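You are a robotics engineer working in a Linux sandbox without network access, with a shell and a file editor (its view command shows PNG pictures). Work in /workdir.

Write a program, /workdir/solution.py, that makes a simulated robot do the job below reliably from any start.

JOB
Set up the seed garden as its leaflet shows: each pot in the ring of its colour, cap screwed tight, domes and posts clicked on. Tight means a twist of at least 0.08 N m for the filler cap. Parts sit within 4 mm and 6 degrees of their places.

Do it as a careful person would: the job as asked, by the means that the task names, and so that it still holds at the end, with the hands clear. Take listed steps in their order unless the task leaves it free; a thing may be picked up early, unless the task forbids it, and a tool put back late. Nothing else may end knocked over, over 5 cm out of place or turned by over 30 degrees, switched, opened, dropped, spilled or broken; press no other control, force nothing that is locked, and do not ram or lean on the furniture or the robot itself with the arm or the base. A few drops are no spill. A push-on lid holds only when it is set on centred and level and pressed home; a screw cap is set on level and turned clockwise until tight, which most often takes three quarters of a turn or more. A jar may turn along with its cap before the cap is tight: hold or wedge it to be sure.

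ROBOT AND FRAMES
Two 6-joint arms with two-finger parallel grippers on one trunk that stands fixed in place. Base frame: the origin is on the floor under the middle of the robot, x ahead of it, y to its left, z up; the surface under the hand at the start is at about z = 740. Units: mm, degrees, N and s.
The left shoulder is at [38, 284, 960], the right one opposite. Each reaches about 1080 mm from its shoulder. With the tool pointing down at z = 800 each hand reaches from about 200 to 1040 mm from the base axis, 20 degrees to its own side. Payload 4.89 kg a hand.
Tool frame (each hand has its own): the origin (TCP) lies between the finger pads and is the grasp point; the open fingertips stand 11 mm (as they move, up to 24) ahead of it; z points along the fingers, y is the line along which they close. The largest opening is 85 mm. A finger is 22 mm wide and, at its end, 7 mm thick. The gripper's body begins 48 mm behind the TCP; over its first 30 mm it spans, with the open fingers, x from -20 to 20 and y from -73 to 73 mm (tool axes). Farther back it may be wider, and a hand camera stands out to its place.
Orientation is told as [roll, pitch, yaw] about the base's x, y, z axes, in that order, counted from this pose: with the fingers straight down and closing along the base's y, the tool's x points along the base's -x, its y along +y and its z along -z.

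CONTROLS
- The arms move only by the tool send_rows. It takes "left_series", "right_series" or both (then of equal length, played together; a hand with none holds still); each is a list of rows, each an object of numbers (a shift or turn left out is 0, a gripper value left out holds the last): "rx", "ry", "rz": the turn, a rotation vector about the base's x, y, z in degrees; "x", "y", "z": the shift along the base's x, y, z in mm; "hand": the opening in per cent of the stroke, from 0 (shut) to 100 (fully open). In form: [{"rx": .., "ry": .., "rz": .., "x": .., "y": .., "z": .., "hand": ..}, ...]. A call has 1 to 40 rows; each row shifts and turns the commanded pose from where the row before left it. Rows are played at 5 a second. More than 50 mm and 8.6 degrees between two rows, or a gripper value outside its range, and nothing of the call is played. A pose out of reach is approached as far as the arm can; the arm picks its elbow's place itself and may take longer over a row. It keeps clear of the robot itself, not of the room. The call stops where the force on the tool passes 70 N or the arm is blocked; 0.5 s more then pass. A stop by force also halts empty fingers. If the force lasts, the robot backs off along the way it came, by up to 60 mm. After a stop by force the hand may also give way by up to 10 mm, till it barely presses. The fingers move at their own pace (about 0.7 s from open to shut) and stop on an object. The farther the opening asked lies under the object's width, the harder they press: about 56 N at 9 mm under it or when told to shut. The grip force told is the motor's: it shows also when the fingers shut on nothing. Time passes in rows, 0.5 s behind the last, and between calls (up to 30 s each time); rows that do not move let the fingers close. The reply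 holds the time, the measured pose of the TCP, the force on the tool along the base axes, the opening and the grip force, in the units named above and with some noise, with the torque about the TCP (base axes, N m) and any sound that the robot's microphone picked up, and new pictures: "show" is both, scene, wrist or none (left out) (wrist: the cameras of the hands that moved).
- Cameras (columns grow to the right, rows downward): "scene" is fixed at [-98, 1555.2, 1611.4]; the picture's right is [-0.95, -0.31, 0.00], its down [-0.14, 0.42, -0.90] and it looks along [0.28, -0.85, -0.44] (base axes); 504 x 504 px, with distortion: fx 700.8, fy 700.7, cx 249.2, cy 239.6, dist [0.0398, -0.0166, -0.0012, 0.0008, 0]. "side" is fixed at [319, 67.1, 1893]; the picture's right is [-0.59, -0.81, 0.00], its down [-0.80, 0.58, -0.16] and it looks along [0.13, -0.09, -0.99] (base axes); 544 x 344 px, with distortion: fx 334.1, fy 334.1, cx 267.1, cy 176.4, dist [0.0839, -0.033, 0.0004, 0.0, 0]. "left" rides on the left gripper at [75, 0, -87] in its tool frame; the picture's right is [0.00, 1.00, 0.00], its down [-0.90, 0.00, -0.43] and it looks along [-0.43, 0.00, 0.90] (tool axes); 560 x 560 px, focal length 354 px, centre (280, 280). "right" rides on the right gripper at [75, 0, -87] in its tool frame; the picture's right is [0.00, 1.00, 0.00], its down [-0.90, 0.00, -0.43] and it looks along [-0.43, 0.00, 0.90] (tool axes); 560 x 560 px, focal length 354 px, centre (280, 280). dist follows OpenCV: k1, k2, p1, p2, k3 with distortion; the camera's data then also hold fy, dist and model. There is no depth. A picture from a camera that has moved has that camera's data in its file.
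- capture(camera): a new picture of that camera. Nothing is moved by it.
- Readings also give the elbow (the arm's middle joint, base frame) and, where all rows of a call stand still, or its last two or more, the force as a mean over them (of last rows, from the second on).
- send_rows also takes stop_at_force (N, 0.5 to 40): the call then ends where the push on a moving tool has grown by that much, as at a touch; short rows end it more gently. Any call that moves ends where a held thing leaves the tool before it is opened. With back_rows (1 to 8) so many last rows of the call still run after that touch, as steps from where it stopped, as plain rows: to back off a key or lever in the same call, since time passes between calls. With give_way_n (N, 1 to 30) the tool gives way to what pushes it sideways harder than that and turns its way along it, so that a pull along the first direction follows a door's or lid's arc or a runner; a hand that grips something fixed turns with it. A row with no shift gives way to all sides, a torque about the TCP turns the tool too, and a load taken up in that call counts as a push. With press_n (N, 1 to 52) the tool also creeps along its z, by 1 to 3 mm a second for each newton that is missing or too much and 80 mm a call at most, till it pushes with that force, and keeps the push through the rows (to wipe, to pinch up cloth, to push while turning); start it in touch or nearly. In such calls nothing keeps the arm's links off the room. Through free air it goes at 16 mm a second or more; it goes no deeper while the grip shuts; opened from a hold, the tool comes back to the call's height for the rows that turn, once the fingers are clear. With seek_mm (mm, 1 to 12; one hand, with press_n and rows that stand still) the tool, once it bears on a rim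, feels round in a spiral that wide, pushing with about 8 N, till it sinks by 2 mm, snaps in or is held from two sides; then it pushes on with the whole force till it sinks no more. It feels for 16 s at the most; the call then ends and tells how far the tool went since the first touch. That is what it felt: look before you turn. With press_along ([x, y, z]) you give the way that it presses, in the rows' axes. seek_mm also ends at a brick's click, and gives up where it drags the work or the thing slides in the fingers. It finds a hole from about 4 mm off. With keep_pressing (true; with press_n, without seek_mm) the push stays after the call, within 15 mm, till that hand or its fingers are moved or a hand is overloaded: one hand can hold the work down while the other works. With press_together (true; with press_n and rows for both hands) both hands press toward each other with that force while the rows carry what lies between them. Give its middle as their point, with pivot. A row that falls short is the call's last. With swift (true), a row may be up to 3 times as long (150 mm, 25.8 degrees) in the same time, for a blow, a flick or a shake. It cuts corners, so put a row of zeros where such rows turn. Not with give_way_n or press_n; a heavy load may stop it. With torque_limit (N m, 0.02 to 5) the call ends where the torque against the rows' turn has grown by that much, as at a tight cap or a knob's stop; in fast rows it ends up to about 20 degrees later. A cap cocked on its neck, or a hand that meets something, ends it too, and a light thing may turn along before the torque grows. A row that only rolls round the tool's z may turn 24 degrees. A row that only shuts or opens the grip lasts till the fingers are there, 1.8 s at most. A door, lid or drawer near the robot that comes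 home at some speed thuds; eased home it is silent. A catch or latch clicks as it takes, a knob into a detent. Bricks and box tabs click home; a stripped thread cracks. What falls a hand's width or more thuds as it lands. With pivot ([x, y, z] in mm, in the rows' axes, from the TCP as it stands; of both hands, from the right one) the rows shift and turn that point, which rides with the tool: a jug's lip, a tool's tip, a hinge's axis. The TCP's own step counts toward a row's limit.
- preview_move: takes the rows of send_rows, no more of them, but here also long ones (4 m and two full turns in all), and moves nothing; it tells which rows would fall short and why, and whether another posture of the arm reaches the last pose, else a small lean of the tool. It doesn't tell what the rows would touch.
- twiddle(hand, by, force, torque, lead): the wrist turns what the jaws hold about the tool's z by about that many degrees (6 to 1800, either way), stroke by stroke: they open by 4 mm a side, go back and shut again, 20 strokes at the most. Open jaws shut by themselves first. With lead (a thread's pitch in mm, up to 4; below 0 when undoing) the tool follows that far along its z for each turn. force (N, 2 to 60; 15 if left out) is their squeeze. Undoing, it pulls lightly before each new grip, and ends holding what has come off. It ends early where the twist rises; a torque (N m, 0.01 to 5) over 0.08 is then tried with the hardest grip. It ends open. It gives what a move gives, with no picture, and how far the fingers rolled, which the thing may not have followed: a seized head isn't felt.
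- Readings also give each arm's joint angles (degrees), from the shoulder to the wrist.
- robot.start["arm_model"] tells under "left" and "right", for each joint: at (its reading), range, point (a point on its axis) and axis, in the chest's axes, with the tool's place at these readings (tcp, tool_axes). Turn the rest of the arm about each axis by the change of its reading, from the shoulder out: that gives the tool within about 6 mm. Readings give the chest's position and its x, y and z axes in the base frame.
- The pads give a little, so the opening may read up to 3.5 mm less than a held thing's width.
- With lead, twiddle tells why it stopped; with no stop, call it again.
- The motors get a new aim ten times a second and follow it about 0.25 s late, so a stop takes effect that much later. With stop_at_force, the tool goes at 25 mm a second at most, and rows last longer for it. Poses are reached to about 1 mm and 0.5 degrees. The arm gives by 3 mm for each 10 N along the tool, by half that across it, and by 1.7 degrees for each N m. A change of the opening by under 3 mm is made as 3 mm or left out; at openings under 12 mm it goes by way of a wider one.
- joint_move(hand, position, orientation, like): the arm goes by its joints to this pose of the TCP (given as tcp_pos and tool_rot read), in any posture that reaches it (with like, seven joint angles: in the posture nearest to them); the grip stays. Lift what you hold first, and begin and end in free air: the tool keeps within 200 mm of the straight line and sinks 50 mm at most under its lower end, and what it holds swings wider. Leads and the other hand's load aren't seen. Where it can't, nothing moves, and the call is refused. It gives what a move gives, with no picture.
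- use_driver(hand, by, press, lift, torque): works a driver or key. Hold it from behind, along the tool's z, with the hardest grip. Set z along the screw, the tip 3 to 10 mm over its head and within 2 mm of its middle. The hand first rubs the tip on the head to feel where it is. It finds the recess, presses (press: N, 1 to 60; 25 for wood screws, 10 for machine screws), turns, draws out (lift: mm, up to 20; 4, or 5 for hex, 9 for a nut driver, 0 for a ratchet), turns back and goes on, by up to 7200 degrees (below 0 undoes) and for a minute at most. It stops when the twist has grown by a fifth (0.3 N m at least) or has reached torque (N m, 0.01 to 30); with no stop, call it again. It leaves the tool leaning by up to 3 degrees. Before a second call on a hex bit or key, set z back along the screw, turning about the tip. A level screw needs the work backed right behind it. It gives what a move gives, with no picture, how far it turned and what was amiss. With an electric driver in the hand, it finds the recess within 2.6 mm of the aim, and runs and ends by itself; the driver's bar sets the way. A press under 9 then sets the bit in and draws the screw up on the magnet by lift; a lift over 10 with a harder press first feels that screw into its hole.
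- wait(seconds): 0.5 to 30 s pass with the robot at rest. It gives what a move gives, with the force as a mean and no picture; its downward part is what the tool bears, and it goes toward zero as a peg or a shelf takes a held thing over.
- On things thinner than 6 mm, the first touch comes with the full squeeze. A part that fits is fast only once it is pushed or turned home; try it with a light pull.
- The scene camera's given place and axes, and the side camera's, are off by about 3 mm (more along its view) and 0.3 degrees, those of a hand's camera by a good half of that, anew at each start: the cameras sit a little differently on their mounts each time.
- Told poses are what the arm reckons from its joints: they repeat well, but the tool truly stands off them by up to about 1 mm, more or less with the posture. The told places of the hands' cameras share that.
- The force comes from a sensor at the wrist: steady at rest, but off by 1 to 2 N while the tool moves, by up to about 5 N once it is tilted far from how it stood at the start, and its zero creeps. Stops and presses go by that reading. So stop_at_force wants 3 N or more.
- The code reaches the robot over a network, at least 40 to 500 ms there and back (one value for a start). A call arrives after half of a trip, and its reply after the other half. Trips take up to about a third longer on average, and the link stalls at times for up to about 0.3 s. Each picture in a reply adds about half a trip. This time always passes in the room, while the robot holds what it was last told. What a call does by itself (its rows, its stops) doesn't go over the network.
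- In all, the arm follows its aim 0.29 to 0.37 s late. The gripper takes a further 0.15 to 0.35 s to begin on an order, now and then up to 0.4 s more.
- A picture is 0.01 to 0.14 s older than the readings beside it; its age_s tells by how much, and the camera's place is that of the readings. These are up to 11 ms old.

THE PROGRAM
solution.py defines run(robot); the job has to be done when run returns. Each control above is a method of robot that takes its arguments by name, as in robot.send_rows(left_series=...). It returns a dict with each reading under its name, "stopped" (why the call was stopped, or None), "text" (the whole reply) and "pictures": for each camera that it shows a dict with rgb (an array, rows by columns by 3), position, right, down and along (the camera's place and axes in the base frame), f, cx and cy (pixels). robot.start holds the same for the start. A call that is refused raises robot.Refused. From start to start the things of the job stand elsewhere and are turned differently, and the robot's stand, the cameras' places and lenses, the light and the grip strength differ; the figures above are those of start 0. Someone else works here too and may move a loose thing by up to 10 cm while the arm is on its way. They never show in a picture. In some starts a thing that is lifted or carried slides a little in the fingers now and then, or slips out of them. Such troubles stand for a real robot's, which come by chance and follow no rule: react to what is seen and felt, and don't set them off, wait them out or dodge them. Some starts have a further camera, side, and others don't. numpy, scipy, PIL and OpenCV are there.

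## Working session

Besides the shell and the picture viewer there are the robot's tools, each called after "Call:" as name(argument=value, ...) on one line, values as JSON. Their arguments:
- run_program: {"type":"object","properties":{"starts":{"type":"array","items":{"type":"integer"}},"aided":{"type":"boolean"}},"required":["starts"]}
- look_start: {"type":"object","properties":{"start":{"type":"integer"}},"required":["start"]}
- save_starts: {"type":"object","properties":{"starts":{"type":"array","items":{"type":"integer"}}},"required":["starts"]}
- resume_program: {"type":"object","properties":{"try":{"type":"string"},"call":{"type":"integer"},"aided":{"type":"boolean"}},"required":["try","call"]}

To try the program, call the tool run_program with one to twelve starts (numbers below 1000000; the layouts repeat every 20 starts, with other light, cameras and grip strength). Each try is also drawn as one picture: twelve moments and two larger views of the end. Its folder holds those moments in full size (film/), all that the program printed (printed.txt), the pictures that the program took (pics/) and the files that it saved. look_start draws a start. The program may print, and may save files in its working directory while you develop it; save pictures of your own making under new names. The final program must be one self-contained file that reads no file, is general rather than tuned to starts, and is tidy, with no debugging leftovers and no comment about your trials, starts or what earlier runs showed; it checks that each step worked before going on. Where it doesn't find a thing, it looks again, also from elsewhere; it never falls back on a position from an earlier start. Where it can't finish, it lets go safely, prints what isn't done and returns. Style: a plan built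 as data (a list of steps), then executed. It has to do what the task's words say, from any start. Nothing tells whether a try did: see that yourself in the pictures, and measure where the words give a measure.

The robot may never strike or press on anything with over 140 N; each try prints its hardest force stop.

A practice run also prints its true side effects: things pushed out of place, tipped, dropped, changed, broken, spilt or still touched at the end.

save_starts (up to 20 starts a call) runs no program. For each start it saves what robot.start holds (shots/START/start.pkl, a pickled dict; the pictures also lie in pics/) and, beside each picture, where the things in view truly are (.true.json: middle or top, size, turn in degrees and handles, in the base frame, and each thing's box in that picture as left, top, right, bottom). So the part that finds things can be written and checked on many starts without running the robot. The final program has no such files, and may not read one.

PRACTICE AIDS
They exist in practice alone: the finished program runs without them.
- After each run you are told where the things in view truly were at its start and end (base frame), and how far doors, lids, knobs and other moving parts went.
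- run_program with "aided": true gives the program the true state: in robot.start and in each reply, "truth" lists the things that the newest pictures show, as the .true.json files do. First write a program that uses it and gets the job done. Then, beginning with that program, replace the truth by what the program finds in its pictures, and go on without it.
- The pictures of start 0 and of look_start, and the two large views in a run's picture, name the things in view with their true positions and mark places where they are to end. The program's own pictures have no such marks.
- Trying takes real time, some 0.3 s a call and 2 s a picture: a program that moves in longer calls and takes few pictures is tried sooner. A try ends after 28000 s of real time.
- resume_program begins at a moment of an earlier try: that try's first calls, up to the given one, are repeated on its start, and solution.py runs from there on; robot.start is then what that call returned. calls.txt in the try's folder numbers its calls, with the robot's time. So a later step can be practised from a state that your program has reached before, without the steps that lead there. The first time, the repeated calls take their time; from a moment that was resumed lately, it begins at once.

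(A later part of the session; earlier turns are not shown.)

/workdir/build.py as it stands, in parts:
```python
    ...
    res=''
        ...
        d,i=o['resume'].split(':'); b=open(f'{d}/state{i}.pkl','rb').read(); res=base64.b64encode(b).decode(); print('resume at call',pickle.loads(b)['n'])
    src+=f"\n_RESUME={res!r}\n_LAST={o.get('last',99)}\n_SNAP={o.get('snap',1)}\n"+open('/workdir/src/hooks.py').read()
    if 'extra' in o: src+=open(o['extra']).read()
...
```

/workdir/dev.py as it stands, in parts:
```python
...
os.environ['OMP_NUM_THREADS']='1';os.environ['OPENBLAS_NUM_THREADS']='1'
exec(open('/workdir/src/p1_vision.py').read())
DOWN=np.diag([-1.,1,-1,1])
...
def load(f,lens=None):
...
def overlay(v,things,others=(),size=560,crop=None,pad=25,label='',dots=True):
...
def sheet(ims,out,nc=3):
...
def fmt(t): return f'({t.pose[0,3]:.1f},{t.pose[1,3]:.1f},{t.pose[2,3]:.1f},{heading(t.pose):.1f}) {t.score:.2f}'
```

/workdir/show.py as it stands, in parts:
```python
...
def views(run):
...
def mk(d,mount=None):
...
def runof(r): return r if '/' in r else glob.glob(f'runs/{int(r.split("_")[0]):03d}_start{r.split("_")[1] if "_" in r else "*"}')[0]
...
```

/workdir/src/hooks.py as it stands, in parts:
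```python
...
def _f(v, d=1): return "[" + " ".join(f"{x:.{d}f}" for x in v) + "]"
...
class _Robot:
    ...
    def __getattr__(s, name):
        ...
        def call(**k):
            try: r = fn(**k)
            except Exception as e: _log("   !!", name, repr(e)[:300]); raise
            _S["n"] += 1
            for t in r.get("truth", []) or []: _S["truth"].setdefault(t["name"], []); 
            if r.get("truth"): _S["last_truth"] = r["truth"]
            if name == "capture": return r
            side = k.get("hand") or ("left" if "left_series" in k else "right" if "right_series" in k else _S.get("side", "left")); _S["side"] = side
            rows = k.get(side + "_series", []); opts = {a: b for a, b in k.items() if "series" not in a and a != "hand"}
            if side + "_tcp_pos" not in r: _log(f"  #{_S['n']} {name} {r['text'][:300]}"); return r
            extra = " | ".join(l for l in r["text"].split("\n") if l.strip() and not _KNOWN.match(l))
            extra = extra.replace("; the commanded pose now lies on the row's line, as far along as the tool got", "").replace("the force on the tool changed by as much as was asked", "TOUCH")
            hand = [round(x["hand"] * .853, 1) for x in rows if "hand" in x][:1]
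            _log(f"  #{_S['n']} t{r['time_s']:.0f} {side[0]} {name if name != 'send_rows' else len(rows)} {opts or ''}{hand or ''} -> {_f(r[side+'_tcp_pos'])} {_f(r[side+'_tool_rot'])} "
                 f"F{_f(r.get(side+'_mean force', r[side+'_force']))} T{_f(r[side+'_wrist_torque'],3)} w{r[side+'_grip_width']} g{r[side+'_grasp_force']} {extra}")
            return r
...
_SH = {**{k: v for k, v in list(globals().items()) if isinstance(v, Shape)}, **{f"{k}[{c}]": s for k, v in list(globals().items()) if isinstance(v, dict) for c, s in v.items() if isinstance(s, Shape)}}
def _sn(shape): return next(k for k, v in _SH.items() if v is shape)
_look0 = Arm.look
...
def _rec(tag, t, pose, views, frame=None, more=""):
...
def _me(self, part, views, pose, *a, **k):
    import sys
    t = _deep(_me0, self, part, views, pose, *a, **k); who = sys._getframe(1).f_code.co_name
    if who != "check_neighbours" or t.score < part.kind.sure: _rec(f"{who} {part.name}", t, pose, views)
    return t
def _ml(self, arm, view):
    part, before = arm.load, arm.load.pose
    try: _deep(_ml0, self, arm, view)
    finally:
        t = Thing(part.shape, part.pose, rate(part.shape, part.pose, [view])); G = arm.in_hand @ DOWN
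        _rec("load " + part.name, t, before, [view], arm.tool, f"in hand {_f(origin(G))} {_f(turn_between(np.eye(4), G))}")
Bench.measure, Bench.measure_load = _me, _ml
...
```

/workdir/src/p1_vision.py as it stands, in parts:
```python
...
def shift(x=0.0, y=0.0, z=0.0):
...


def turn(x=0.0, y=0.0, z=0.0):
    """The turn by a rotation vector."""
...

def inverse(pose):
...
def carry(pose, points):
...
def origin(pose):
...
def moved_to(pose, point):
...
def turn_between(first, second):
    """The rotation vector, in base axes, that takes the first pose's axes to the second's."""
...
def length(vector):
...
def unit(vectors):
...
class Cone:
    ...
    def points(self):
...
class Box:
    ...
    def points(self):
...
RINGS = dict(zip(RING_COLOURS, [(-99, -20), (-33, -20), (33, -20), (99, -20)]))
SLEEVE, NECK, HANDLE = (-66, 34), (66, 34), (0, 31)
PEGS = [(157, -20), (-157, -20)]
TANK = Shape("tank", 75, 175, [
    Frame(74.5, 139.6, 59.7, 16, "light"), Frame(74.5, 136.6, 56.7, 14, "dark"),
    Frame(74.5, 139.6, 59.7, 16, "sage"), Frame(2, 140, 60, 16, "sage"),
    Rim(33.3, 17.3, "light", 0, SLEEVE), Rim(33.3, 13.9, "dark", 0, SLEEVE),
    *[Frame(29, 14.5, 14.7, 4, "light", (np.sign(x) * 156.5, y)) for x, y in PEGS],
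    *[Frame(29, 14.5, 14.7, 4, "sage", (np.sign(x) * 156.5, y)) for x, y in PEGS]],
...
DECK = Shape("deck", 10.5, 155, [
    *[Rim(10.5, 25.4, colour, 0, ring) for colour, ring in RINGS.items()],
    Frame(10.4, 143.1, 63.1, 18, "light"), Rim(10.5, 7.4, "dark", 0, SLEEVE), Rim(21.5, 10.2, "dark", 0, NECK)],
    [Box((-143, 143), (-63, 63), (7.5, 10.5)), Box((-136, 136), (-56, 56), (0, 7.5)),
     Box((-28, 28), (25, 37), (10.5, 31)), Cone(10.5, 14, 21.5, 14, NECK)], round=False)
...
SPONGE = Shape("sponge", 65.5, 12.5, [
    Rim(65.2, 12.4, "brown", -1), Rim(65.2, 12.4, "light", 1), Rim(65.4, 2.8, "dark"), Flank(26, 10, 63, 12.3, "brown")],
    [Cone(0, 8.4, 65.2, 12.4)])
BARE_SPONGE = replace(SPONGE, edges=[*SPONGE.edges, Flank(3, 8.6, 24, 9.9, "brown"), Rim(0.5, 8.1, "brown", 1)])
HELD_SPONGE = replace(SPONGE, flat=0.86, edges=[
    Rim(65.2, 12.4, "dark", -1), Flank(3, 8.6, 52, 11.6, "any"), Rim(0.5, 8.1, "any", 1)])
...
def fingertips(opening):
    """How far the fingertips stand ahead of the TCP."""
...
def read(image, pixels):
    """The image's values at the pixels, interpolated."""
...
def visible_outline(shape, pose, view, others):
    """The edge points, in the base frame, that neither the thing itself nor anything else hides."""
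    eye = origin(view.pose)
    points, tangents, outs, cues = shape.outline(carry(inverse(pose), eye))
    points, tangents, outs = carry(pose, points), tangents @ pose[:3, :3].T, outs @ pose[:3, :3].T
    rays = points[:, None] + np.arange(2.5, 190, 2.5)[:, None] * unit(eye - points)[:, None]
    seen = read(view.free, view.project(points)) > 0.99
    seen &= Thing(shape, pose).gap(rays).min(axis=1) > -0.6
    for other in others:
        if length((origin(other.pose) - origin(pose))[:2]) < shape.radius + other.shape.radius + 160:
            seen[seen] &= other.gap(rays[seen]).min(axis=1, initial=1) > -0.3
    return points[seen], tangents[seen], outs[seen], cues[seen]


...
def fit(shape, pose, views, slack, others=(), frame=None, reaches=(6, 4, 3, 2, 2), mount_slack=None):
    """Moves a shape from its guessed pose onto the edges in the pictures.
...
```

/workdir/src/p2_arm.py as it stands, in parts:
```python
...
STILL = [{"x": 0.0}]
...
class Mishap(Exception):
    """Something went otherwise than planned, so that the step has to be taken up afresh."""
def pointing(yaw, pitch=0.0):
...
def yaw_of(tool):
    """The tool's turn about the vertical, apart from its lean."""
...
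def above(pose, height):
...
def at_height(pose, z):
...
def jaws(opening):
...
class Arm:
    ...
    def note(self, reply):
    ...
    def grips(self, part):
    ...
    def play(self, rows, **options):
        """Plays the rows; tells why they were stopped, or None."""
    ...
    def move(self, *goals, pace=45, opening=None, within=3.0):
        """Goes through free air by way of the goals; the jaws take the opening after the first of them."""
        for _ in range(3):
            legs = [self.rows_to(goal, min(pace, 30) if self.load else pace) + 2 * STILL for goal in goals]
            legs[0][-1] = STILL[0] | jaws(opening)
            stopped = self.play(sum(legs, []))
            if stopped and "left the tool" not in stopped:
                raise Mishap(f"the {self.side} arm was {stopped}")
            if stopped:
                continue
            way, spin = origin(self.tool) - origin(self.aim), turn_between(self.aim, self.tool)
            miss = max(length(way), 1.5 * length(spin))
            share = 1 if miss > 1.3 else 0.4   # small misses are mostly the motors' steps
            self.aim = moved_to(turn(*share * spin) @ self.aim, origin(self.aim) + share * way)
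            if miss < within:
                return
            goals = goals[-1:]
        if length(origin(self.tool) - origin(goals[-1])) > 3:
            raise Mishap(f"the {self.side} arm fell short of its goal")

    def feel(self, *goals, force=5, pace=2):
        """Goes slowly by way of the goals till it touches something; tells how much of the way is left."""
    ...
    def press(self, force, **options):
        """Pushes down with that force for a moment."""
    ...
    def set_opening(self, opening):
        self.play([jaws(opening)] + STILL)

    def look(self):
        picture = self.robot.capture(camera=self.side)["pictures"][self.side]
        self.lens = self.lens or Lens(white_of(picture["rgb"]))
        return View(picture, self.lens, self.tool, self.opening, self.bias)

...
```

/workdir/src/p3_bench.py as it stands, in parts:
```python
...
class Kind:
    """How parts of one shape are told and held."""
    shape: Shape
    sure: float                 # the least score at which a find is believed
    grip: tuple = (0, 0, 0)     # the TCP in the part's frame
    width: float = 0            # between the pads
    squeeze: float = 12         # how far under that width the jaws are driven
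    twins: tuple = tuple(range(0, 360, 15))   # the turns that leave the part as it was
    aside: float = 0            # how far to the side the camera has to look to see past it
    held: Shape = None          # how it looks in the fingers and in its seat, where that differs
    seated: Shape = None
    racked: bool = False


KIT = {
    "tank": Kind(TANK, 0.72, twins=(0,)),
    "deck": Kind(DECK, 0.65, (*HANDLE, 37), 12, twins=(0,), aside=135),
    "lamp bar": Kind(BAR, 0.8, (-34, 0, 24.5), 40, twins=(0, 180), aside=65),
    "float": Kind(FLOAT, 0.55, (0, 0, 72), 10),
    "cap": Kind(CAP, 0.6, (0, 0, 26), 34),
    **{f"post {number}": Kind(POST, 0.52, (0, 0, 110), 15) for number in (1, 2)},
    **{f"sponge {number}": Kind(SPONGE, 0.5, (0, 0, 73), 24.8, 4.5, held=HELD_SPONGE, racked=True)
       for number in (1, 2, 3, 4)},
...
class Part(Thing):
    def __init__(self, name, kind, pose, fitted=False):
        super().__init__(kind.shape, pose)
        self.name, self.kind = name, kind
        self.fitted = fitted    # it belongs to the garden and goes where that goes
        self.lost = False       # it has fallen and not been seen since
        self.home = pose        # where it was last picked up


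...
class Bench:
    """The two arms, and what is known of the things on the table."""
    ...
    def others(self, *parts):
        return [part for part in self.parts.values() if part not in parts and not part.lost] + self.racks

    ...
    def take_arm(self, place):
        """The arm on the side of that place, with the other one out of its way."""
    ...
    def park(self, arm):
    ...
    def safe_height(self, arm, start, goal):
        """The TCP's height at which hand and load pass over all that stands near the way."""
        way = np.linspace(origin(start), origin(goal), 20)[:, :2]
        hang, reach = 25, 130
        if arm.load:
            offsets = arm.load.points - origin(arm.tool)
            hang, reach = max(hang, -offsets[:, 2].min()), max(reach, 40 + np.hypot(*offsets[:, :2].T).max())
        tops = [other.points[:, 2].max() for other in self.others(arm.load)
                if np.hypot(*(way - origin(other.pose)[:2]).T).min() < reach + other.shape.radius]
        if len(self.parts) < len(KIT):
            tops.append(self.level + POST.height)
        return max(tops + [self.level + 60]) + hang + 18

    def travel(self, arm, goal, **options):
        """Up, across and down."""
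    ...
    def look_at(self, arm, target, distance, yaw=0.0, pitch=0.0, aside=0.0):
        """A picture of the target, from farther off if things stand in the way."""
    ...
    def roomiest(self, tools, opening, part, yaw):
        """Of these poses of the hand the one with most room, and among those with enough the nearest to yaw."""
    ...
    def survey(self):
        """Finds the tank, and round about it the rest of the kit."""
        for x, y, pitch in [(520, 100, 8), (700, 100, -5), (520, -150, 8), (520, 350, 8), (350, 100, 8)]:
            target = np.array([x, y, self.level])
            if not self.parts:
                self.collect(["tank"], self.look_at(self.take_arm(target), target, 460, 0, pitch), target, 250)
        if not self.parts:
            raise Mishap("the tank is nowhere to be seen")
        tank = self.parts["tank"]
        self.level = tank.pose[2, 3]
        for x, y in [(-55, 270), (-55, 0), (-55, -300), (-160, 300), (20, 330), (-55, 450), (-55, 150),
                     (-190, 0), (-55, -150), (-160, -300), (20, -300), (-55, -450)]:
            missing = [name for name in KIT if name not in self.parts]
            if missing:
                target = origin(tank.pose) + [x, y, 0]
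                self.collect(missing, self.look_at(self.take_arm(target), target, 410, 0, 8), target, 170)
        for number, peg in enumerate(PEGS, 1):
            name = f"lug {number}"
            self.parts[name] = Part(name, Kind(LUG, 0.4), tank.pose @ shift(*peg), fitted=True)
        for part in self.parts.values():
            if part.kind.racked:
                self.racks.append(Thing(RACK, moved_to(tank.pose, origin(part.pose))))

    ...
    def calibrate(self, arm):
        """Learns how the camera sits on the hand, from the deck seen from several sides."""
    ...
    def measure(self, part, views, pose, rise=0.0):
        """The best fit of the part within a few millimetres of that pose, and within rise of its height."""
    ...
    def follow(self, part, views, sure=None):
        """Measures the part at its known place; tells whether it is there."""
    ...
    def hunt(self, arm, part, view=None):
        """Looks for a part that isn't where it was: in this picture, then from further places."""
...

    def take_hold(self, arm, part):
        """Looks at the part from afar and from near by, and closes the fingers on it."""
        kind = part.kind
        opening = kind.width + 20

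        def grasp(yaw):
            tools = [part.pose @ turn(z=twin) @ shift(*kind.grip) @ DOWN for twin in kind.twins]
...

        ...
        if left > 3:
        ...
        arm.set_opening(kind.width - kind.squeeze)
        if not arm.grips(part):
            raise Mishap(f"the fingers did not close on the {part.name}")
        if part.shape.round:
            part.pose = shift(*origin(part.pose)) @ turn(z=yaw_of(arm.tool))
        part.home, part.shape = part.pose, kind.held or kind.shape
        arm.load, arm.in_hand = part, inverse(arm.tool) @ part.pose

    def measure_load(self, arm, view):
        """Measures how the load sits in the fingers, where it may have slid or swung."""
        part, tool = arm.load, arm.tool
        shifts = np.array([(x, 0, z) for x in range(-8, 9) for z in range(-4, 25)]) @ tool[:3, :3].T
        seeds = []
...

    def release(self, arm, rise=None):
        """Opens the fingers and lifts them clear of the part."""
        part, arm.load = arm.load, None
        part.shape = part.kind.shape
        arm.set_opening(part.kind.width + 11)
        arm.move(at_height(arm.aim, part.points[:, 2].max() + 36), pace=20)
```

```bash
cd /workdir && python3 - <<'E'
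import re
def sub(f,a,b,n=1):
    s=open(f).read(); assert s.count(a)>=1,(f,a); open(f,'w').write(s.replace(a,b) if n==0 else s.replace(a,b,n))
sub('src/p1_vision.py',"rays = points[:, None] + np.arange(2.5, 190, 2.5)[:, None] * unit(eye - points)[:, None]",
 "steps = np.r_[2.5:100:2.5, 100:length(eye - origin(pose)):5]\n    rays = points[:, None] + steps[:, None] * unit(eye - points)[:, None]")
sub('src/p1_vision.py',"HELD_SPONGE = replace(SPONGE, flat=0.86, edges=[","HELD_SPONGE = replace(SPONGE, edges=[")
sub('src/p2_arm.py','''        self.play([jaws(opening)] + STILL)
''','''        for _ in range(3):
            if not self.play([jaws(opening)] + 2 * STILL):
                return
''')
f='src/p3_bench.py'
sub(f,"    racked: bool = False\n","    racked: bool = False\n    soft: bool = False\n")
sub(f,"held=HELD_SPONGE, racked=True)","held=HELD_SPONGE, racked=True, soft=True)")
sub(f,"self.lost = False       # it has fallen and not been seen since","self.lost = False       # it has left the fingers and not been seen since")
sub(f," if part not in parts and not part.lost] + self.racks"," if part not in parts] + self.racks")
sub(f,'''        if not arm.grips(part):
            raise Mishap(f"the fingers did not close on the {part.name}")
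''','''        if not arm.grips(part):
            arm.set_opening(opening)
            raise Mishap(f"the fingers did not close on the {part.name}")
''')
sub(f,'''        part.home, part.shape = part.pose, kind.held or kind.shape
''','''        part.home, part.shape = part.pose, kind.held or kind.shape
        if kind.soft:
            part.shape = replace(part.shape, flat=(arm.opening + 0.5) / kind.width)
''')
sub(f,"shifts = np.array([(x, 0, z) for x in range(-8, 9) for z in range(-4, 25)]) @ tool[:3, :3].T",
      "shifts = np.array([(x, 0, z) for x in range(-2, 3) for z in range(-4, 25)]) @ tool[:3, :3].T")
sub(f,'''        part, arm.load = arm.load, None
        part.shape = part.kind.shape
        arm.set_opening''','''        part, arm.load = arm.load, None
        part.lost = True
        arm.set_opening''')
sub(f,"def release(self, arm, rise=None):","def release(self, arm):")
E
cat > src/p4_job.py <<'E'


# ---------------------------------------------------------------------------- finishing a joint
# Each of these begins with the part resting in its seat, in the fingers or not.

def let_go(bench, arm, part):
    if arm.load:
        bench.release(arm)


def press_till_click(arm):
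    """Pushes ever harder till a click is heard; no fit withstands the last of these forces."""
    for force in (15, 27, 39, 50):
        if not any("snap" in sound or "click" in sound for sound in arm.sounds):
            arm.press(force)


def push_home(bench, arm, part):
    """Pushes the part home in the grip; should it slide there, the palm takes over."""
    if not arm.load:
        bench.take_hold(arm, part)
    press_till_click(arm)
    bench.release(arm)


def tap_home(bench, arm, part):
    """Presses a thin part home from above with the shut fingers."""
    let_go(bench, arm, part)
    top = moved_to(pointing(yaw_of(arm.tool)), carry(part.pose, [0, 0, part.shape.height]) + [0, 0, fingertips(0)])
    if length((origin(top) - origin(arm.tool))[:2]) > 10:
        bench.travel(arm, above(top, 15))
    arm.move(above(top, 10), opening=0, within=1)
    if arm.feel(above(top, -6)) < 1:
        raise Mishap(f"the {part.name} cannot be felt")
    press_till_click(arm)
    arm.move(above(top, 15), pace=20, opening=part.kind.width + 11)


def screw_tight(bench, arm, part):
    """Turns the cap clockwise till the twist tells that it is tight."""
    if not arm.load:
        bench.take_hold(arm, part)
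    arm.load, part.lost = None, True
    tight = any("torque asked" in arm.twiddle(by=900, force=20, torque=0.15, lead=3) for _ in range(2))
    arm.move(above(arm.aim, 30), pace=20)
    if not tight:
        raise Mishap(f"the {part.name} did not come tight")


# ---------------------------------------------------------------------------- the plan

@dataclass(eq=False)
class Step:
    part: str
    onto: tuple         # the one or two parts that take it
    seat: tuple         # its origin in their frame
    depth: float        # how far it goes in
    finish: callable = let_go
    proud: float = 0    # how far over its seat it rests before it is finished
    drop: float = 0     # the last of the way, where the fingers cannot follow


POT_ORDER = list(enumerate(("orange", "yellow", "purple", "green"), 1))
PLAN = [
    Step("float", ("tank",), (*SLEEVE, 22.3), 12),
    Step("deck", ("tank",), (0, 0, 68.2), 34),
    Step("cap", ("deck",), (*NECK, 11.8), 10, screw_tight, proud=10),
    *[Step(f"{colour} pot", ("deck",), (*RINGS[colour], -30.5), 41) for _, colour in POT_ORDER],
    *[Step(f"sponge {number}", (f"{colour} pot",), (0, 0, 3), 57, drop=12) for number, colour in POT_ORDER],
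    *[Step(f"dome {number}", (f"{colour} pot",), (0, 0, 53.5), 15, tap_home, proud=2) for number, colour in POT_ORDER],
    *[Step(f"post {number}", (f"lug {number}",), (0, 0, 29.5), 14, push_home, proud=3) for number in (1, 2)],
    Step("lamp bar", ("post 1", "post 2"), (0, 0, 140), 16)]


def seat_of(bench, step):
    first, last = (bench.parts[step.onto[index]].pose for index in (0, -1))
    if len(step.onto) == 2:
        way = origin(first) - origin(last)
        first = shift(*origin(last) + way / 2) @ turn(z=np.degrees(np.arctan2(way[1], way[0])))
    return first @ shift(*step.seat)


def placing(bench, arm, step):
    """The hand's pose at which its load is in the seat."""
    seat, part = seat_of(bench, step), arm.load
    tools = [seat @ turn(z=twin) @ inverse(arm.in_hand) for twin in part.kind.twins]
    return bench.roomiest(tools, part.kind.width + 11, part, yaw_of(arm.tool))


def bring(bench, arm, step):
    """Measures seat and load, and holds the one just over the other."""
    yaw, aside, garden = yaw_of(placing(bench, arm, step)), arm.load.kind.aside, bench.garden
    for base in (bench.parts[name] for name in step.onto):
        target = carry(base.pose, [*step.seat[:2], base.shape.height])
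        view = bench.look_at(arm, target, max(190, 1.9 * abs(aside)), yaw, aside=aside)
        garden_seen = bench.follow(garden, [view], 0.5)
        if not (base is not garden and bench.follow(base, [view], 0.4) or garden_seen):
            bench.hunt(arm, garden, view)
            raise Mishap(f"the {base.name} is not where it was")
    bench.measure_load(arm, view)
    bench.travel(arm, above(placing(bench, arm, step), step.depth + 22))
    bench.measure_load(arm, arm.look())


def lower(bench, arm, step):
    """Lowers the load into its seat by feel; where it sticks, it is eased in with a yielding hand."""
    goal = above(placing(bench, arm, step), step.drop)
    arm.move(above(goal, step.depth - step.drop + 4), pace=20, within=0.8)
    arm.sounds.clear()
    if arm.feel(above(goal, -2)) > step.proud + 4.5:
        arm.press(10, give_way_n=2)
        if arm.feel(above(arm.tool, 1), at_height(arm.tool, goal[2, 3] - 2)) > step.proud + 4.5:
            arm.move(above(arm.tool, 20), pace=10)
            raise Mishap(f"the {step.part} would not go in")


def sits(bench, arm, step, proud=0.0):
    """Measures the part from near by and from above; tells whether it sits in its seat, or so far proud of it."""
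    part, seat = bench.parts[step.part], seat_of(bench, step)
    if len(part.kind.twins) == 2 and length(turn_between(seat, part.pose)) > 90:
        seat = seat @ turn(z=180)
    part.shape, part.pose, near = part.kind.seated or part.kind.shape, seat, arm.look()
    top = carry(seat, [0, 0, part.shape.height])
    far = bench.look_at(arm, top, 190 if part.shape.round else 330, yaw_of(arm.tool))
    if part is not bench.garden and bench.parts["deck"].fitted:
        bench.follow(bench.garden, [far], 0.5)
    found = bench.measure(part, [far, near], seat, rise=3)
    miss = origin(found.pose) - origin(seat)
    part.lost = (found.score < 0.8 * part.kind.sure or length(miss[:2]) > 4 or not -4 < miss[2] < 3 + proud
                 or length(turn_between(seat, found.pose)) > 3)
    if not part.lost:
        part.pose = at_height(bench.measure(part, [far], seat).pose, seat[2, 3])
    return not part.lost


def carry_out(bench, step):
    part, arm = bench.parts[step.part], bench.working
    at_seat = part.lost and length((origin(part.pose) - origin(seat_of(bench, step)))[:2]) < 40
    if not (at_seat and sits(bench, arm, step, step.proud)):
        if not arm.load:
            arm = bench.fetch(part)
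        bring(bench, arm, step)
        lower(bench, arm, step)
    step.finish(bench, arm, part)
    if not sits(bench, arm, step):
        raise Mishap(f"the {part.name} does not sit in its place")
    part.fitted = True


def persist(bench, action, *arguments):
    """Takes the action up afresh after each mishap; tells whether it came off."""
    for _ in range(6):
        try:
            action(bench, *arguments)
            return True
        except (Mishap, bench.robot.Refused) as mishap:
            print(f"Taking it up again: {mishap}")
    return False


def run(robot):
    bench, steps = Bench(robot), list(PLAN)
    if persist(bench, Bench.survey):
        while steps and persist(bench, carry_out, steps[0]):
            steps.pop(0)
    persist(bench, Bench.clear_away)
    print("Not done: " + ", ".join(step.part for step in steps) if steps else "The seed garden is set up.")
E
python3 - <<'E'
def sub(f,a,b,n=1):
    s=open(f).read(); assert s.count(a)>=1,(f,a); open(f,'w').write(s.replace(a,b) if n==0 else s.replace(a,b,n))
f='/workdir/src/p2_arm.py'
sub(f,'''    def look(self):''','''    def twiddle(self, **options):
        """Turns what the jaws hold; gives the robot's account of it."""
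        reply = self.note(self.robot.twiddle(hand=self.side, **options))
        self.aim = self.tool
        return reply["text"]

    def look(self):''')
f='/workdir/src/p3_bench.py'
sub(f,'''    def take_hold(self, arm, part):''','''    def fetch(self, part):
        """Takes hold of the part wherever it is; gives the arm that has it."""
        arm = self.take_arm(origin(part.pose))
        part.shape = part.kind.shape
        if not arm.calibrated:
            self.calibrate(arm)
        if part.lost:
            part.pose = shift(*origin(part.pose)[:2], self.level)
            self.hunt(arm, part)
        self.take_hold(arm, part)
        return arm

    def take_hold(self, arm, part):''')
s=open(f).read()+'''
    def clear_away(self):
        """Stands what is still in the fingers back where it was taken from, and parks the arms."""
        for arm in self.arms.values():
            if arm.load:
                home = arm.load.home @ inverse(arm.in_hand)
                self.travel(arm, above(home, 30))
                arm.feel(above(home, -3))
                self.release(arm)
            self.park(arm)
'''
open(f,'w').write(s)
sub(f,'''        for x, y, pitch in [(520, 100, 8),''','''        self.parts, self.racks = {}, []
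        for x, y, pitch in [(520, 100, 8),''')
sub(f,'''        for number, peg in enumerate(PEGS, 1):''','''        if len(self.parts) < len(KIT):
            raise Mishap("nowhere to be seen: " + ", ".join(name for name in KIT if name not in self.parts))
        for number, peg in enumerate(PEGS, 1):''')
f='/workdir/src/hooks.py'
sub(f,"def _sn(shape): return next(k for k, v in _SH.items() if v is shape)","def _sn(shape): return next(k for k, v in _SH.items() if v.edges is shape.edges)")
sub(f,'''f"in hand {_f(origin(G))} {_f(turn_between(np.eye(4), G))}")''','''f"in hand {_f(origin(G))} {_f(turn_between(np.eye(4), G))}" + _tr(part, arm.tool))''')
sub(f,'''def _ml(self''','''def _tr(part, frame=None, pose=None):
    """truth minus estimate"""
    T = _S.get("last_truth"); pose = part.pose if pose is None else pose
    if not T: return ""
    key = {"float": "float", "deck": "deck", "tank": "tank", "cap": "cap", "lamp": "bar"}.get(part.name.split()[0], part.name if "pot" in part.name else part.name.split()[0]).replace(" pot", " net pot")
    C = [t for t in T if key in t["name"]]
    if not C: return ""
    h = {"deck": 31, "float": 80, "sponge": 66}.get(key, part.shape.height); c = carry(pose, [0, 0, h / 2]); t = min(C, key=lambda t: length(np.array(t["centre"]) - c)); d = np.array(t["centre"]) - c
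    return f" TRUE{_f(d, 0)} tilt{t['tilt']}"
def _ml(self''')
sub(f,'''_rec(f"{who} {part.name}", t, pose, views)''','''_rec(f"{who} {part.name}", t, pose, views, more=_tr(part, pose=t.pose))''')
sub(f,'''            for t in r.get("truth", []) or []: _S["truth"].setdefault(t["name"], []); \n''','')
E
python3 build.py dev && python3 - <<'E'
exec(open('/workdir/show.py').read().split("if __name__")[0])
for r in ('14_1','14_2'):
    V,F=views(runof(r)); v=mk(V[48]); t=v.parts[0]
    print(fmt(t),fmt(fit(TANK,t.pose,[v],(3,3,0,0,0,2),v.parts[1:],reaches=(5,4,3,2,2))))
E
```

```text
(485.5,53.1,751.5,-91.5) 0.00 (485.3,54.7,751.5,-91.4) 0.44
(484.5,29.8,751.0,-90.4) 0.00 (484.4,31.2,751.0,-90.4) 0.58
```

```bash
cd /workdir && python3 - <<'E'
exec(open('/workdir/show.py').read().split("if __name__")[0])
ims=[]
for r in ('14_1','14_2'):
    V,F=views(runof(r)); v=mk(V[48]); t=v.parts[0]
    t=fit(TANK,t.pose,[v],(3,3,0,0,0,2),v.parts[1:],reaches=(5,4,3,2,2))
    ims.append(overlay(v,[t],v.parts[1:],640,True,pad=10))
sheet(ims,'t.png',2)
E
```

```text
(no output)
```

View /workdir/t.png

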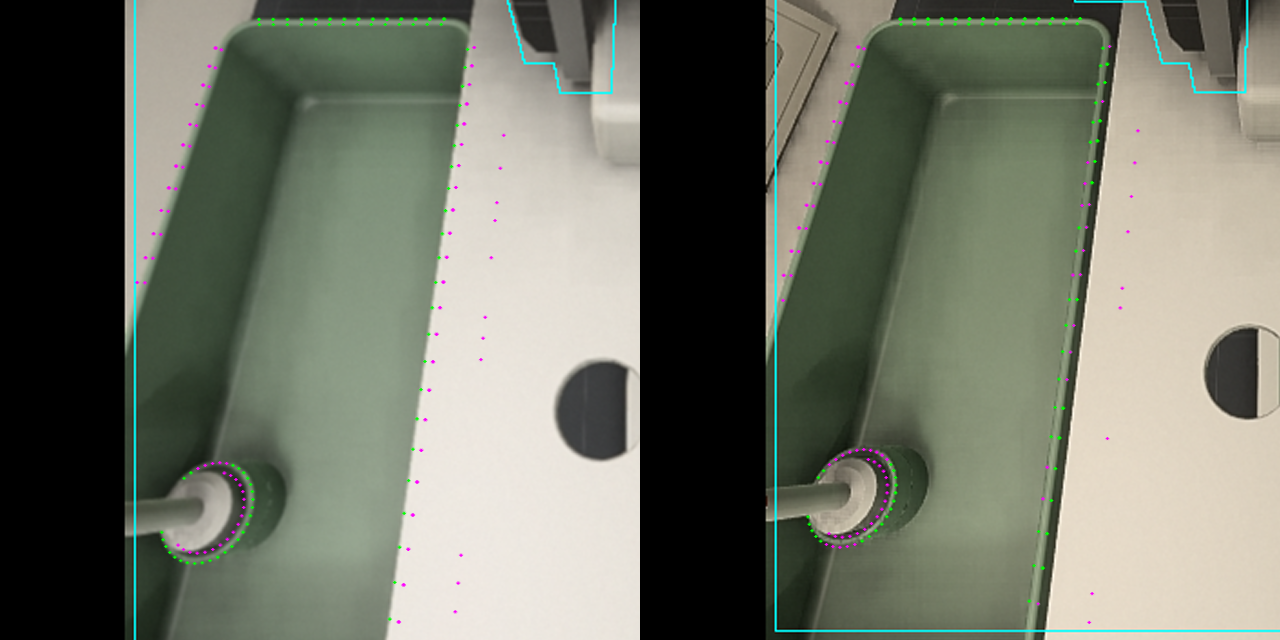

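```bash
cd /workdir && python3 - <<'E'
exec(open('/workdir/show.py').read().split("if __name__")[0])
for r,ns in (('14_1',(30,39,48,50,52,56)),('14_2',(30,39,48)),('13',(30,39,50,52))):
    V,F=views(runof(r))
    for n in ns:
        v=mk(V[n]); t=v.parts[0]; o=[]
        for zs in (0,2):
            f=fit(TANK,t.pose,[v],(3,3,zs,0,0,2),v.parts[1:],reaches=(5,4,3,2,2)); o.append(fmt(f))
        print(r,n,*o)
V,F=views(runof('14_2'))
for n in (58,67,96,114,132,150,168,193,211):
        v=mk(V[n]); t=v.parts[1]; o=[]
        for zs in (0,2):
            f=fit(DECK,t.pose,[v],(3,3,zs,0,0,2),v.parts[2:],reaches=(5,4,3,2,2)); o.append(fmt(f))
        print(n,*o)
E
```

```text
14_1 30 (485.5,53.1,751.5,-91.5) 0.77 (485.4,53.1,751.7,-91.5) 0.76
14_1 39 (485.4,53.2,751.5,-91.5) 0.72 (485.3,53.1,751.9,-91.5) 0.71
14_1 48 (485.3,54.7,751.5,-91.4) 0.44 (486.3,52.8,748.6,-91.5) 0.48
14_1 50 (484.9,53.2,751.5,-91.5) 0.71 (484.9,53.1,751.6,-91.5) 0.71
14_1 52 (485.6,53.5,751.5,-91.2) 0.62 (485.6,53.6,751.3,-91.2) 0.62
14_1 56 (484.4,53.4,751.5,-91.6) 0.81 (484.4,53.2,751.8,-91.5) 0.81
14_2 30 (484.5,29.8,751.0,-90.4) 0.75 (484.5,29.8,751.0,-90.4) 0.75
14_2 39 (484.9,29.7,751.0,-90.3) 0.69 (484.8,29.6,751.3,-90.4) 0.69
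14_2 48 (484.4,31.2,751.0,-90.4) 0.58 (485.1,30.0,749.0,-90.4) 0.68
13 30 (485.2,53.3,751.4,-91.7) 0.76 (485.0,53.2,751.8,-91.7) 0.75
13 39 (485.2,53.4,751.4,-91.7) 0.68 (485.1,53.3,751.8,-91.7) 0.68
13 50 (484.8,53.1,751.4,-91.7) 0.73 (484.8,53.2,751.3,-91.7) 0.74
13 52 (485.2,53.1,751.4,-91.4) 0.65 (485.3,53.2,751.1,-91.4) 0.64
58 (484.0,30.9,819.2,-90.4) 0.99 (484.0,30.9,818.4,-90.4) 0.99
67 (483.8,30.5,819.2,-90.5) 0.97 (483.7,30.7,818.8,-90.4) 0.98
96 (484.0,27.5,819.2,-88.3) 0.96 (484.1,27.6,819.0,-88.3) 0.96
114 (484.1,27.7,819.2,-88.3) 0.99 (484.1,27.7,819.0,-88.3) 0.99
132 (484.1,27.5,819.2,-88.3) 0.92 (484.1,27.5,818.9,-88.3) 0.92
150 (483.8,27.7,819.2,-88.3) 0.95 (483.8,27.7,819.0,-88.3) 0.94
168 (484.2,27.8,819.2,-88.3) 0.95 (484.2,27.8,819.2,-88.3) 0.95
193 (484.2,27.6,819.2,-88.3) 0.97 (484.2,27.6,819.1,-88.3) 0.97
211 (484.2,27.5,819.2,-88.3) 0.86 (484.2,27.5,818.9,-88.3) 0.87
```

```bash
cd /workdir && cat > ed.py <<'E'
def sub(f,a,b,n=1):
    f='/workdir/src/'+[x for x in __import__('os').listdir('/workdir/src') if x.startswith(f)][0]
    s=open(f).read(); assert s.count(a)>=1,(f,a); open(f,'w').write(s.replace(a,b) if n==0 else s.replace(a,b,n))
E
python3 - <<'E'
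from ed import sub
sub('p3',"    aside: float = 0            # how far to the side the camera has to look to see past it\n","    peek: tuple = (190, 0, 0)   # to see past it: the camera's distance, its further yaw, and how far it looks aside\n")
sub('p3',"twins=(0,), aside=135)","twins=(0,), peek=(300, 90, 60))")
sub('p3',"twins=(0, 180), aside=65)","twins=(0, 180), peek=(190, 0, 65))")
sub('p4',"""    yaw, aside, garden = yaw_of(placing(bench, arm, step)), arm.load.kind.aside, bench.garden
""","""    (distance, more_yaw, aside), garden = arm.load.kind.peek, bench.garden
    yaw = yaw_of(placing(bench, arm, step)) + more_yaw
""")
sub('p4',"view = bench.look_at(arm, target, max(190, 1.9 * abs(aside)), yaw, aside=aside)","view = bench.look_at(arm, target, distance, yaw, aside=aside)")
sub('p4',"for _ in range(6):","for _ in range(3):")
E
python3 build.py dev
```

```text
(no output)
```

Call:
run_program(starts=[2,3,4,5], aided=true)

```text
start 2: the program ran to its end; ended at 285 s after 105 calls; force stops 1, the hardest at 70 N; side effects: none; picture: runs/015_start2/film.png
truly, at the start (base frame, mm): garden tank middle [486.0, 29.0, 787.0], turned -91.0 degrees; level float middle [543.0, 256.0, 790.0], turned -91.0 degrees; grow deck middle [429.0, 374.0, 765.0], turned -1.0 degrees; green net pot middle [462.0, -206.0, 780.0], turned -91.0 degrees; seed sponge middle [310.0, -275.0, 783.0], turned -91.0 degrees; purple net pot middle [310.0, -205.0, 780.0], turned -91.0 degrees; seed sponge middle [386.0, -275.0, 783.0], turned -91.0 degrees; yellow net pot middle [538.0, -207.0, 780.0], turned -91.0 degrees; seed sponge middle [462.0, -276.0, 783.0], turned -91.0 degrees; orange net pot middle [386.0, -205.0, 780.0], turned -91.0 degrees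; seed sponge middle [538.0, -277.0, 783.0], turned -91.0 degrees; lamp bar middle [336.0, 30.0, 757.0], turned -91.0 degrees; filler cap middle [323.0, 258.0, 758.0], turned -91.0 degrees; sprouting dome middle [309.0, -345.0, 765.0], turned -91.0 degrees; sprouting dome middle [385.0, -345.0, 765.0], turned -91.0 degrees; sprouting dome middle [461.0, -346.0, 765.0], turned -91.0 degrees
truly, at the end (base frame, mm): garden tank middle [494.0, 39.0, 787.0], turned -101.0 degrees; level float middle [545.0, 95.0, 813.0], turned -131.0 degrees; grow deck middle [503.0, 36.0, 833.0], turned -101.0 degrees; green net pot middle [462.0, -206.0, 780.0], turned -91.0 degrees; seed sponge middle [310.0, -275.0, 783.0], turned -91.0 degrees; purple net pot middle [310.0, -205.0, 780.0], turned -91.0 degrees; seed sponge middle [386.0, -276.0, 783.0], turned -91.0 degrees; yellow net pot middle [538.0, -207.0, 780.0], turned -91.0 degrees; seed sponge middle [462.0, -276.0, 783.0], turned -91.0 degrees; orange net pot middle [386.0, -206.0, 780.0], turned -91.0 degrees; seed sponge middle [538.0, -277.0, 783.0], turned -91.0 degrees; lamp bar middle [336.0, 30.0, 757.0], turned -91.0 degrees; filler cap middle [524.0, -36.0, 837.0], turned 123.0 degrees; sprouting dome middle [309.0, -345.0, 765.0], turned -91.0 degrees; sprouting dome middle [385.0, -346.0, 765.0], turned -91.0 degrees; sprouting dome middle [461.0, -346.0, 765.0], turned -91.0 degrees
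Taking it up again: the cap does not sit in its place
Taking it up again: the cap is nowhere to be seen
Taking it up again: the cap is nowhere to be seen
Not done: cap, orange pot, yellow pot, purple pot, green pot, sponge 1, sponge 2, sponge 3, sponge 4, dome 1, dome 2, dome 3, dome 4, post 1, post 2, lamp bar

start 3: the program ran to its end; ended at 288 s after 92 calls; force stops 0; side effects: none; picture: runs/015_start3/film.png
truly, at the start (base frame, mm): garden tank middle [520.0, 144.0, 787.0], turned -87.0 degrees; level float middle [564.0, 374.0, 790.0], turned -87.0 degrees; grow deck middle [444.0, 486.0, 765.0], turned 3.0 degrees; green net pot middle [508.0, -92.0, 780.0], turned -87.0 degrees; seed sponge middle [359.0, -168.0, 783.0], turned -87.0 degrees; purple net pot middle [356.0, -99.0, 780.0], turned -87.0 degrees; seed sponge middle [435.0, -165.0, 783.0], turned -87.0 degrees; yellow net pot middle [584.0, -88.0, 780.0], turned -87.0 degrees; seed sponge middle [511.0, -162.0, 783.0], turned -87.0 degrees; orange net pot middle [432.0, -95.0, 780.0], turned -87.0 degrees; seed sponge middle [587.0, -158.0, 783.0], turned -87.0 degrees; lamp bar middle [370.0, 137.0, 757.0], turned -87.0 degrees; filler cap middle [345.0, 364.0, 758.0], turned -87.0 degrees; sprouting dome middle [363.0, -238.0, 765.0], turned -87.0 degrees; sprouting dome middle [438.0, -235.0, 765.0], turned -87.0 degrees; sprouting dome middle [514.0, -232.0, 765.0], turned -87.0 degrees
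truly, at the end (base frame, mm): garden tank middle [520.0, 144.0, 787.0], turned -87.0 degrees; level float middle [564.0, 374.0, 790.0], turned -87.0 degrees; grow deck middle [444.0, 486.0, 765.0], turned 3.0 degrees; green net pot middle [508.0, -92.0, 780.0], turned -87.0 degrees; seed sponge middle [359.0, -168.0, 783.0], turned -87.0 degrees; purple net pot middle [356.0, -99.0, 780.0], turned -87.0 degrees; seed sponge middle [435.0, -165.0, 783.0], turned -87.0 degrees; yellow net pot middle [584.0, -88.0, 780.0], turned -87.0 degrees; seed sponge middle [511.0, -162.0, 783.0], turned -87.0 degrees; orange net pot middle [432.0, -95.0, 780.0], turned -87.0 degrees; seed sponge middle [587.0, -158.0, 783.0], turned -87.0 degrees; lamp bar middle [370.0, 137.0, 757.0], turned -87.0 degrees; filler cap middle [345.0, 364.0, 758.0], turned -87.0 degrees; sprouting dome middle [363.0, -238.0, 765.0], turned -87.0 degrees; sprouting dome middle [438.0, -235.0, 765.0], turned -87.0 degrees; sprouting dome middle [514.0, -232.0, 765.0], turned -87.0 degrees
Taking it up again: nowhere to be seen: yellow pot
Taking it up again: nowhere to be seen: yellow pot
Taking it up again: nowhere to be seen: yellow pot
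Not done: float, deck, cap, orange pot, yellow pot, purple pot, green pot, sponge 1, sponge 2, sponge 3, sponge 4, dome 1, dome 2, dome 3, dome 4, post 1, post 2, lamp bar

start 4: the program ran to its end; ended at 937 s after 415 calls; force stops 2, the hardest at 94 N; side effects: none; picture: runs/015_start4/film.png
truly, at the start (base frame, mm): garden tank middle [514.0, 44.0, 787.0], turned -89.0 degrees; level float middle [567.0, 273.0, 790.0], turned -89.0 degrees; grow deck middle [450.0, 388.0, 765.0], turned 1.0 degrees; green net pot middle [495.0, -191.0, 780.0], turned -89.0 degrees; seed sponge middle [344.0, -263.0, 783.0], turned -89.0 degrees; purple net pot middle [343.0, -193.0, 780.0], turned -89.0 degrees; seed sponge middle [420.0, -262.0, 783.0], turned -89.0 degrees; yellow net pot middle [571.0, -190.0, 780.0], turned -89.0 degrees; seed sponge middle [496.0, -261.0, 783.0], turned -89.0 degrees; orange net pot middle [419.0, -192.0, 780.0], turned -89.0 degrees; seed sponge middle [572.0, -260.0, 783.0], turned -89.0 degrees; lamp bar middle [364.0, 42.0, 757.0], turned -89.0 degrees; filler cap middle [347.0, 270.0, 758.0], turned -89.0 degrees; sprouting dome middle [344.0, -333.0, 765.0], turned -89.0 degrees; sprouting dome middle [420.0, -332.0, 765.0], turned -89.0 degrees; sprouting dome middle [496.0, -331.0, 765.0], turned -89.0 degrees
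truly, at the end (base frame, mm): garden tank middle [517.0, 45.0, 787.0], turned -91.0 degrees; level float middle [552.0, 110.0, 812.0], turned -43.0 degrees; grow deck middle [516.0, 44.0, 833.0], turned -91.0 degrees; green net pot middle [499.0, 145.0, 817.0], turned -42.0 degrees; seed sponge middle [496.0, 78.0, 823.0], turned -90.0 degrees; purple net pot middle [497.0, 78.0, 817.0], turned -106.0 degrees; seed sponge middle [495.0, -55.0, 823.0], turned -94.0 degrees; yellow net pot middle [496.0, 11.0, 817.0], turned -135.0 degrees; seed sponge middle [498.0, 144.0, 823.0], turned -87.0 degrees; orange net pot middle [494.0, -55.0, 817.0], turned -91.0 degrees; seed sponge middle [495.0, 11.0, 823.0], turned -90.0 degrees; lamp bar middle [414.0, 83.0, 757.0], turned -91.0 degrees; filler cap middle [549.0, -22.0, 837.0], turned 58.0 degrees; sprouting dome middle [496.0, 11.0, 857.0], turned -104.0 degrees; sprouting dome middle [497.0, 78.0, 857.0], turned -105.0 degrees; sprouting dome middle [499.0, 145.0, 857.0], turned 45.0 degrees
Taking it up again: the pictures of the deck don't agree
Taking it up again: the lamp bar has been moved
Taking it up again: the left arm was stopped in row 4 (left hand): the force on the tool passed its limit at 94 N (the readings are from after the stop); the commanded pose is now the measured one
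Taking it up again: the left arm was stopped in row 4 (left hand): the force on the tool passed its limit at 80 N (the readings are from after the stop); the commanded pose is now the measured one
Not done: lamp bar

start 5: the program ran to its end; ended at 878 s after 397 calls; force stops 0; side effects: none; picture: runs/015_start5/film.png
truly, at the start (base frame, mm): garden tank middle [499.0, 81.0, 787.0], turned -92.0 degrees; level float middle [561.0, 308.0, 790.0], turned -92.0 degrees; grow deck middle [450.0, 428.0, 765.0], turned -2.0 degrees; green net pot middle [471.0, -153.0, 780.0], turned -92.0 degrees; seed sponge middle [317.0, -218.0, 783.0], turned -92.0 degrees; purple net pot middle [319.0, -148.0, 780.0], turned -92.0 degrees; seed sponge middle [393.0, -221.0, 783.0], turned -92.0 degrees; yellow net pot middle [547.0, -155.0, 780.0], turned -92.0 degrees; seed sponge middle [469.0, -223.0, 783.0], turned -92.0 degrees; orange net pot middle [395.0, -151.0, 780.0], turned -92.0 degrees; seed sponge middle [544.0, -225.0, 783.0], turned -92.0 degrees; lamp bar middle [350.0, 86.0, 757.0], turned -92.0 degrees; filler cap middle [341.0, 314.0, 758.0], turned -92.0 degrees; sprouting dome middle [315.0, -288.0, 765.0], turned -92.0 degrees; sprouting dome middle [391.0, -291.0, 765.0], turned -92.0 degrees; sprouting dome middle [466.0, -293.0, 765.0], turned -92.0 degrees
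truly, at the end (base frame, mm): garden tank middle [500.0, 82.0, 787.0], turned -92.0 degrees; level float middle [536.0, 147.0, 812.0], turned -138.0 degrees; grow deck middle [499.0, 81.0, 833.0], turned -91.0 degrees; green net pot middle [482.0, 181.0, 817.0], turned -78.0 degrees; seed sponge middle [478.0, 50.0, 823.0], turned -91.0 degrees; purple net pot middle [481.0, 114.0, 817.0], turned -167.0 degrees; seed sponge middle [477.0, -17.0, 823.0], turned -94.0 degrees; yellow net pot middle [478.0, 49.0, 817.0], turned 12.0 degrees; seed sponge middle [480.0, 114.0, 823.0], turned -94.0 degrees; orange net pot middle [477.0, -18.0, 817.0], turned -93.0 degrees; seed sponge middle [483.0, 181.0, 823.0], turned -91.0 degrees; lamp bar middle [480.0, 83.0, 927.0], turned -92.0 degrees; filler cap middle [531.0, 14.0, 837.0], turned 133.0 degrees; sprouting dome middle [477.0, -18.0, 857.0], turned -79.0 degrees; sprouting dome middle [478.0, 49.0, 857.0], turned -78.0 degrees; sprouting dome middle [482.0, 181.0, 857.0], turned -77.0 degrees
The seed garden is set up.
```

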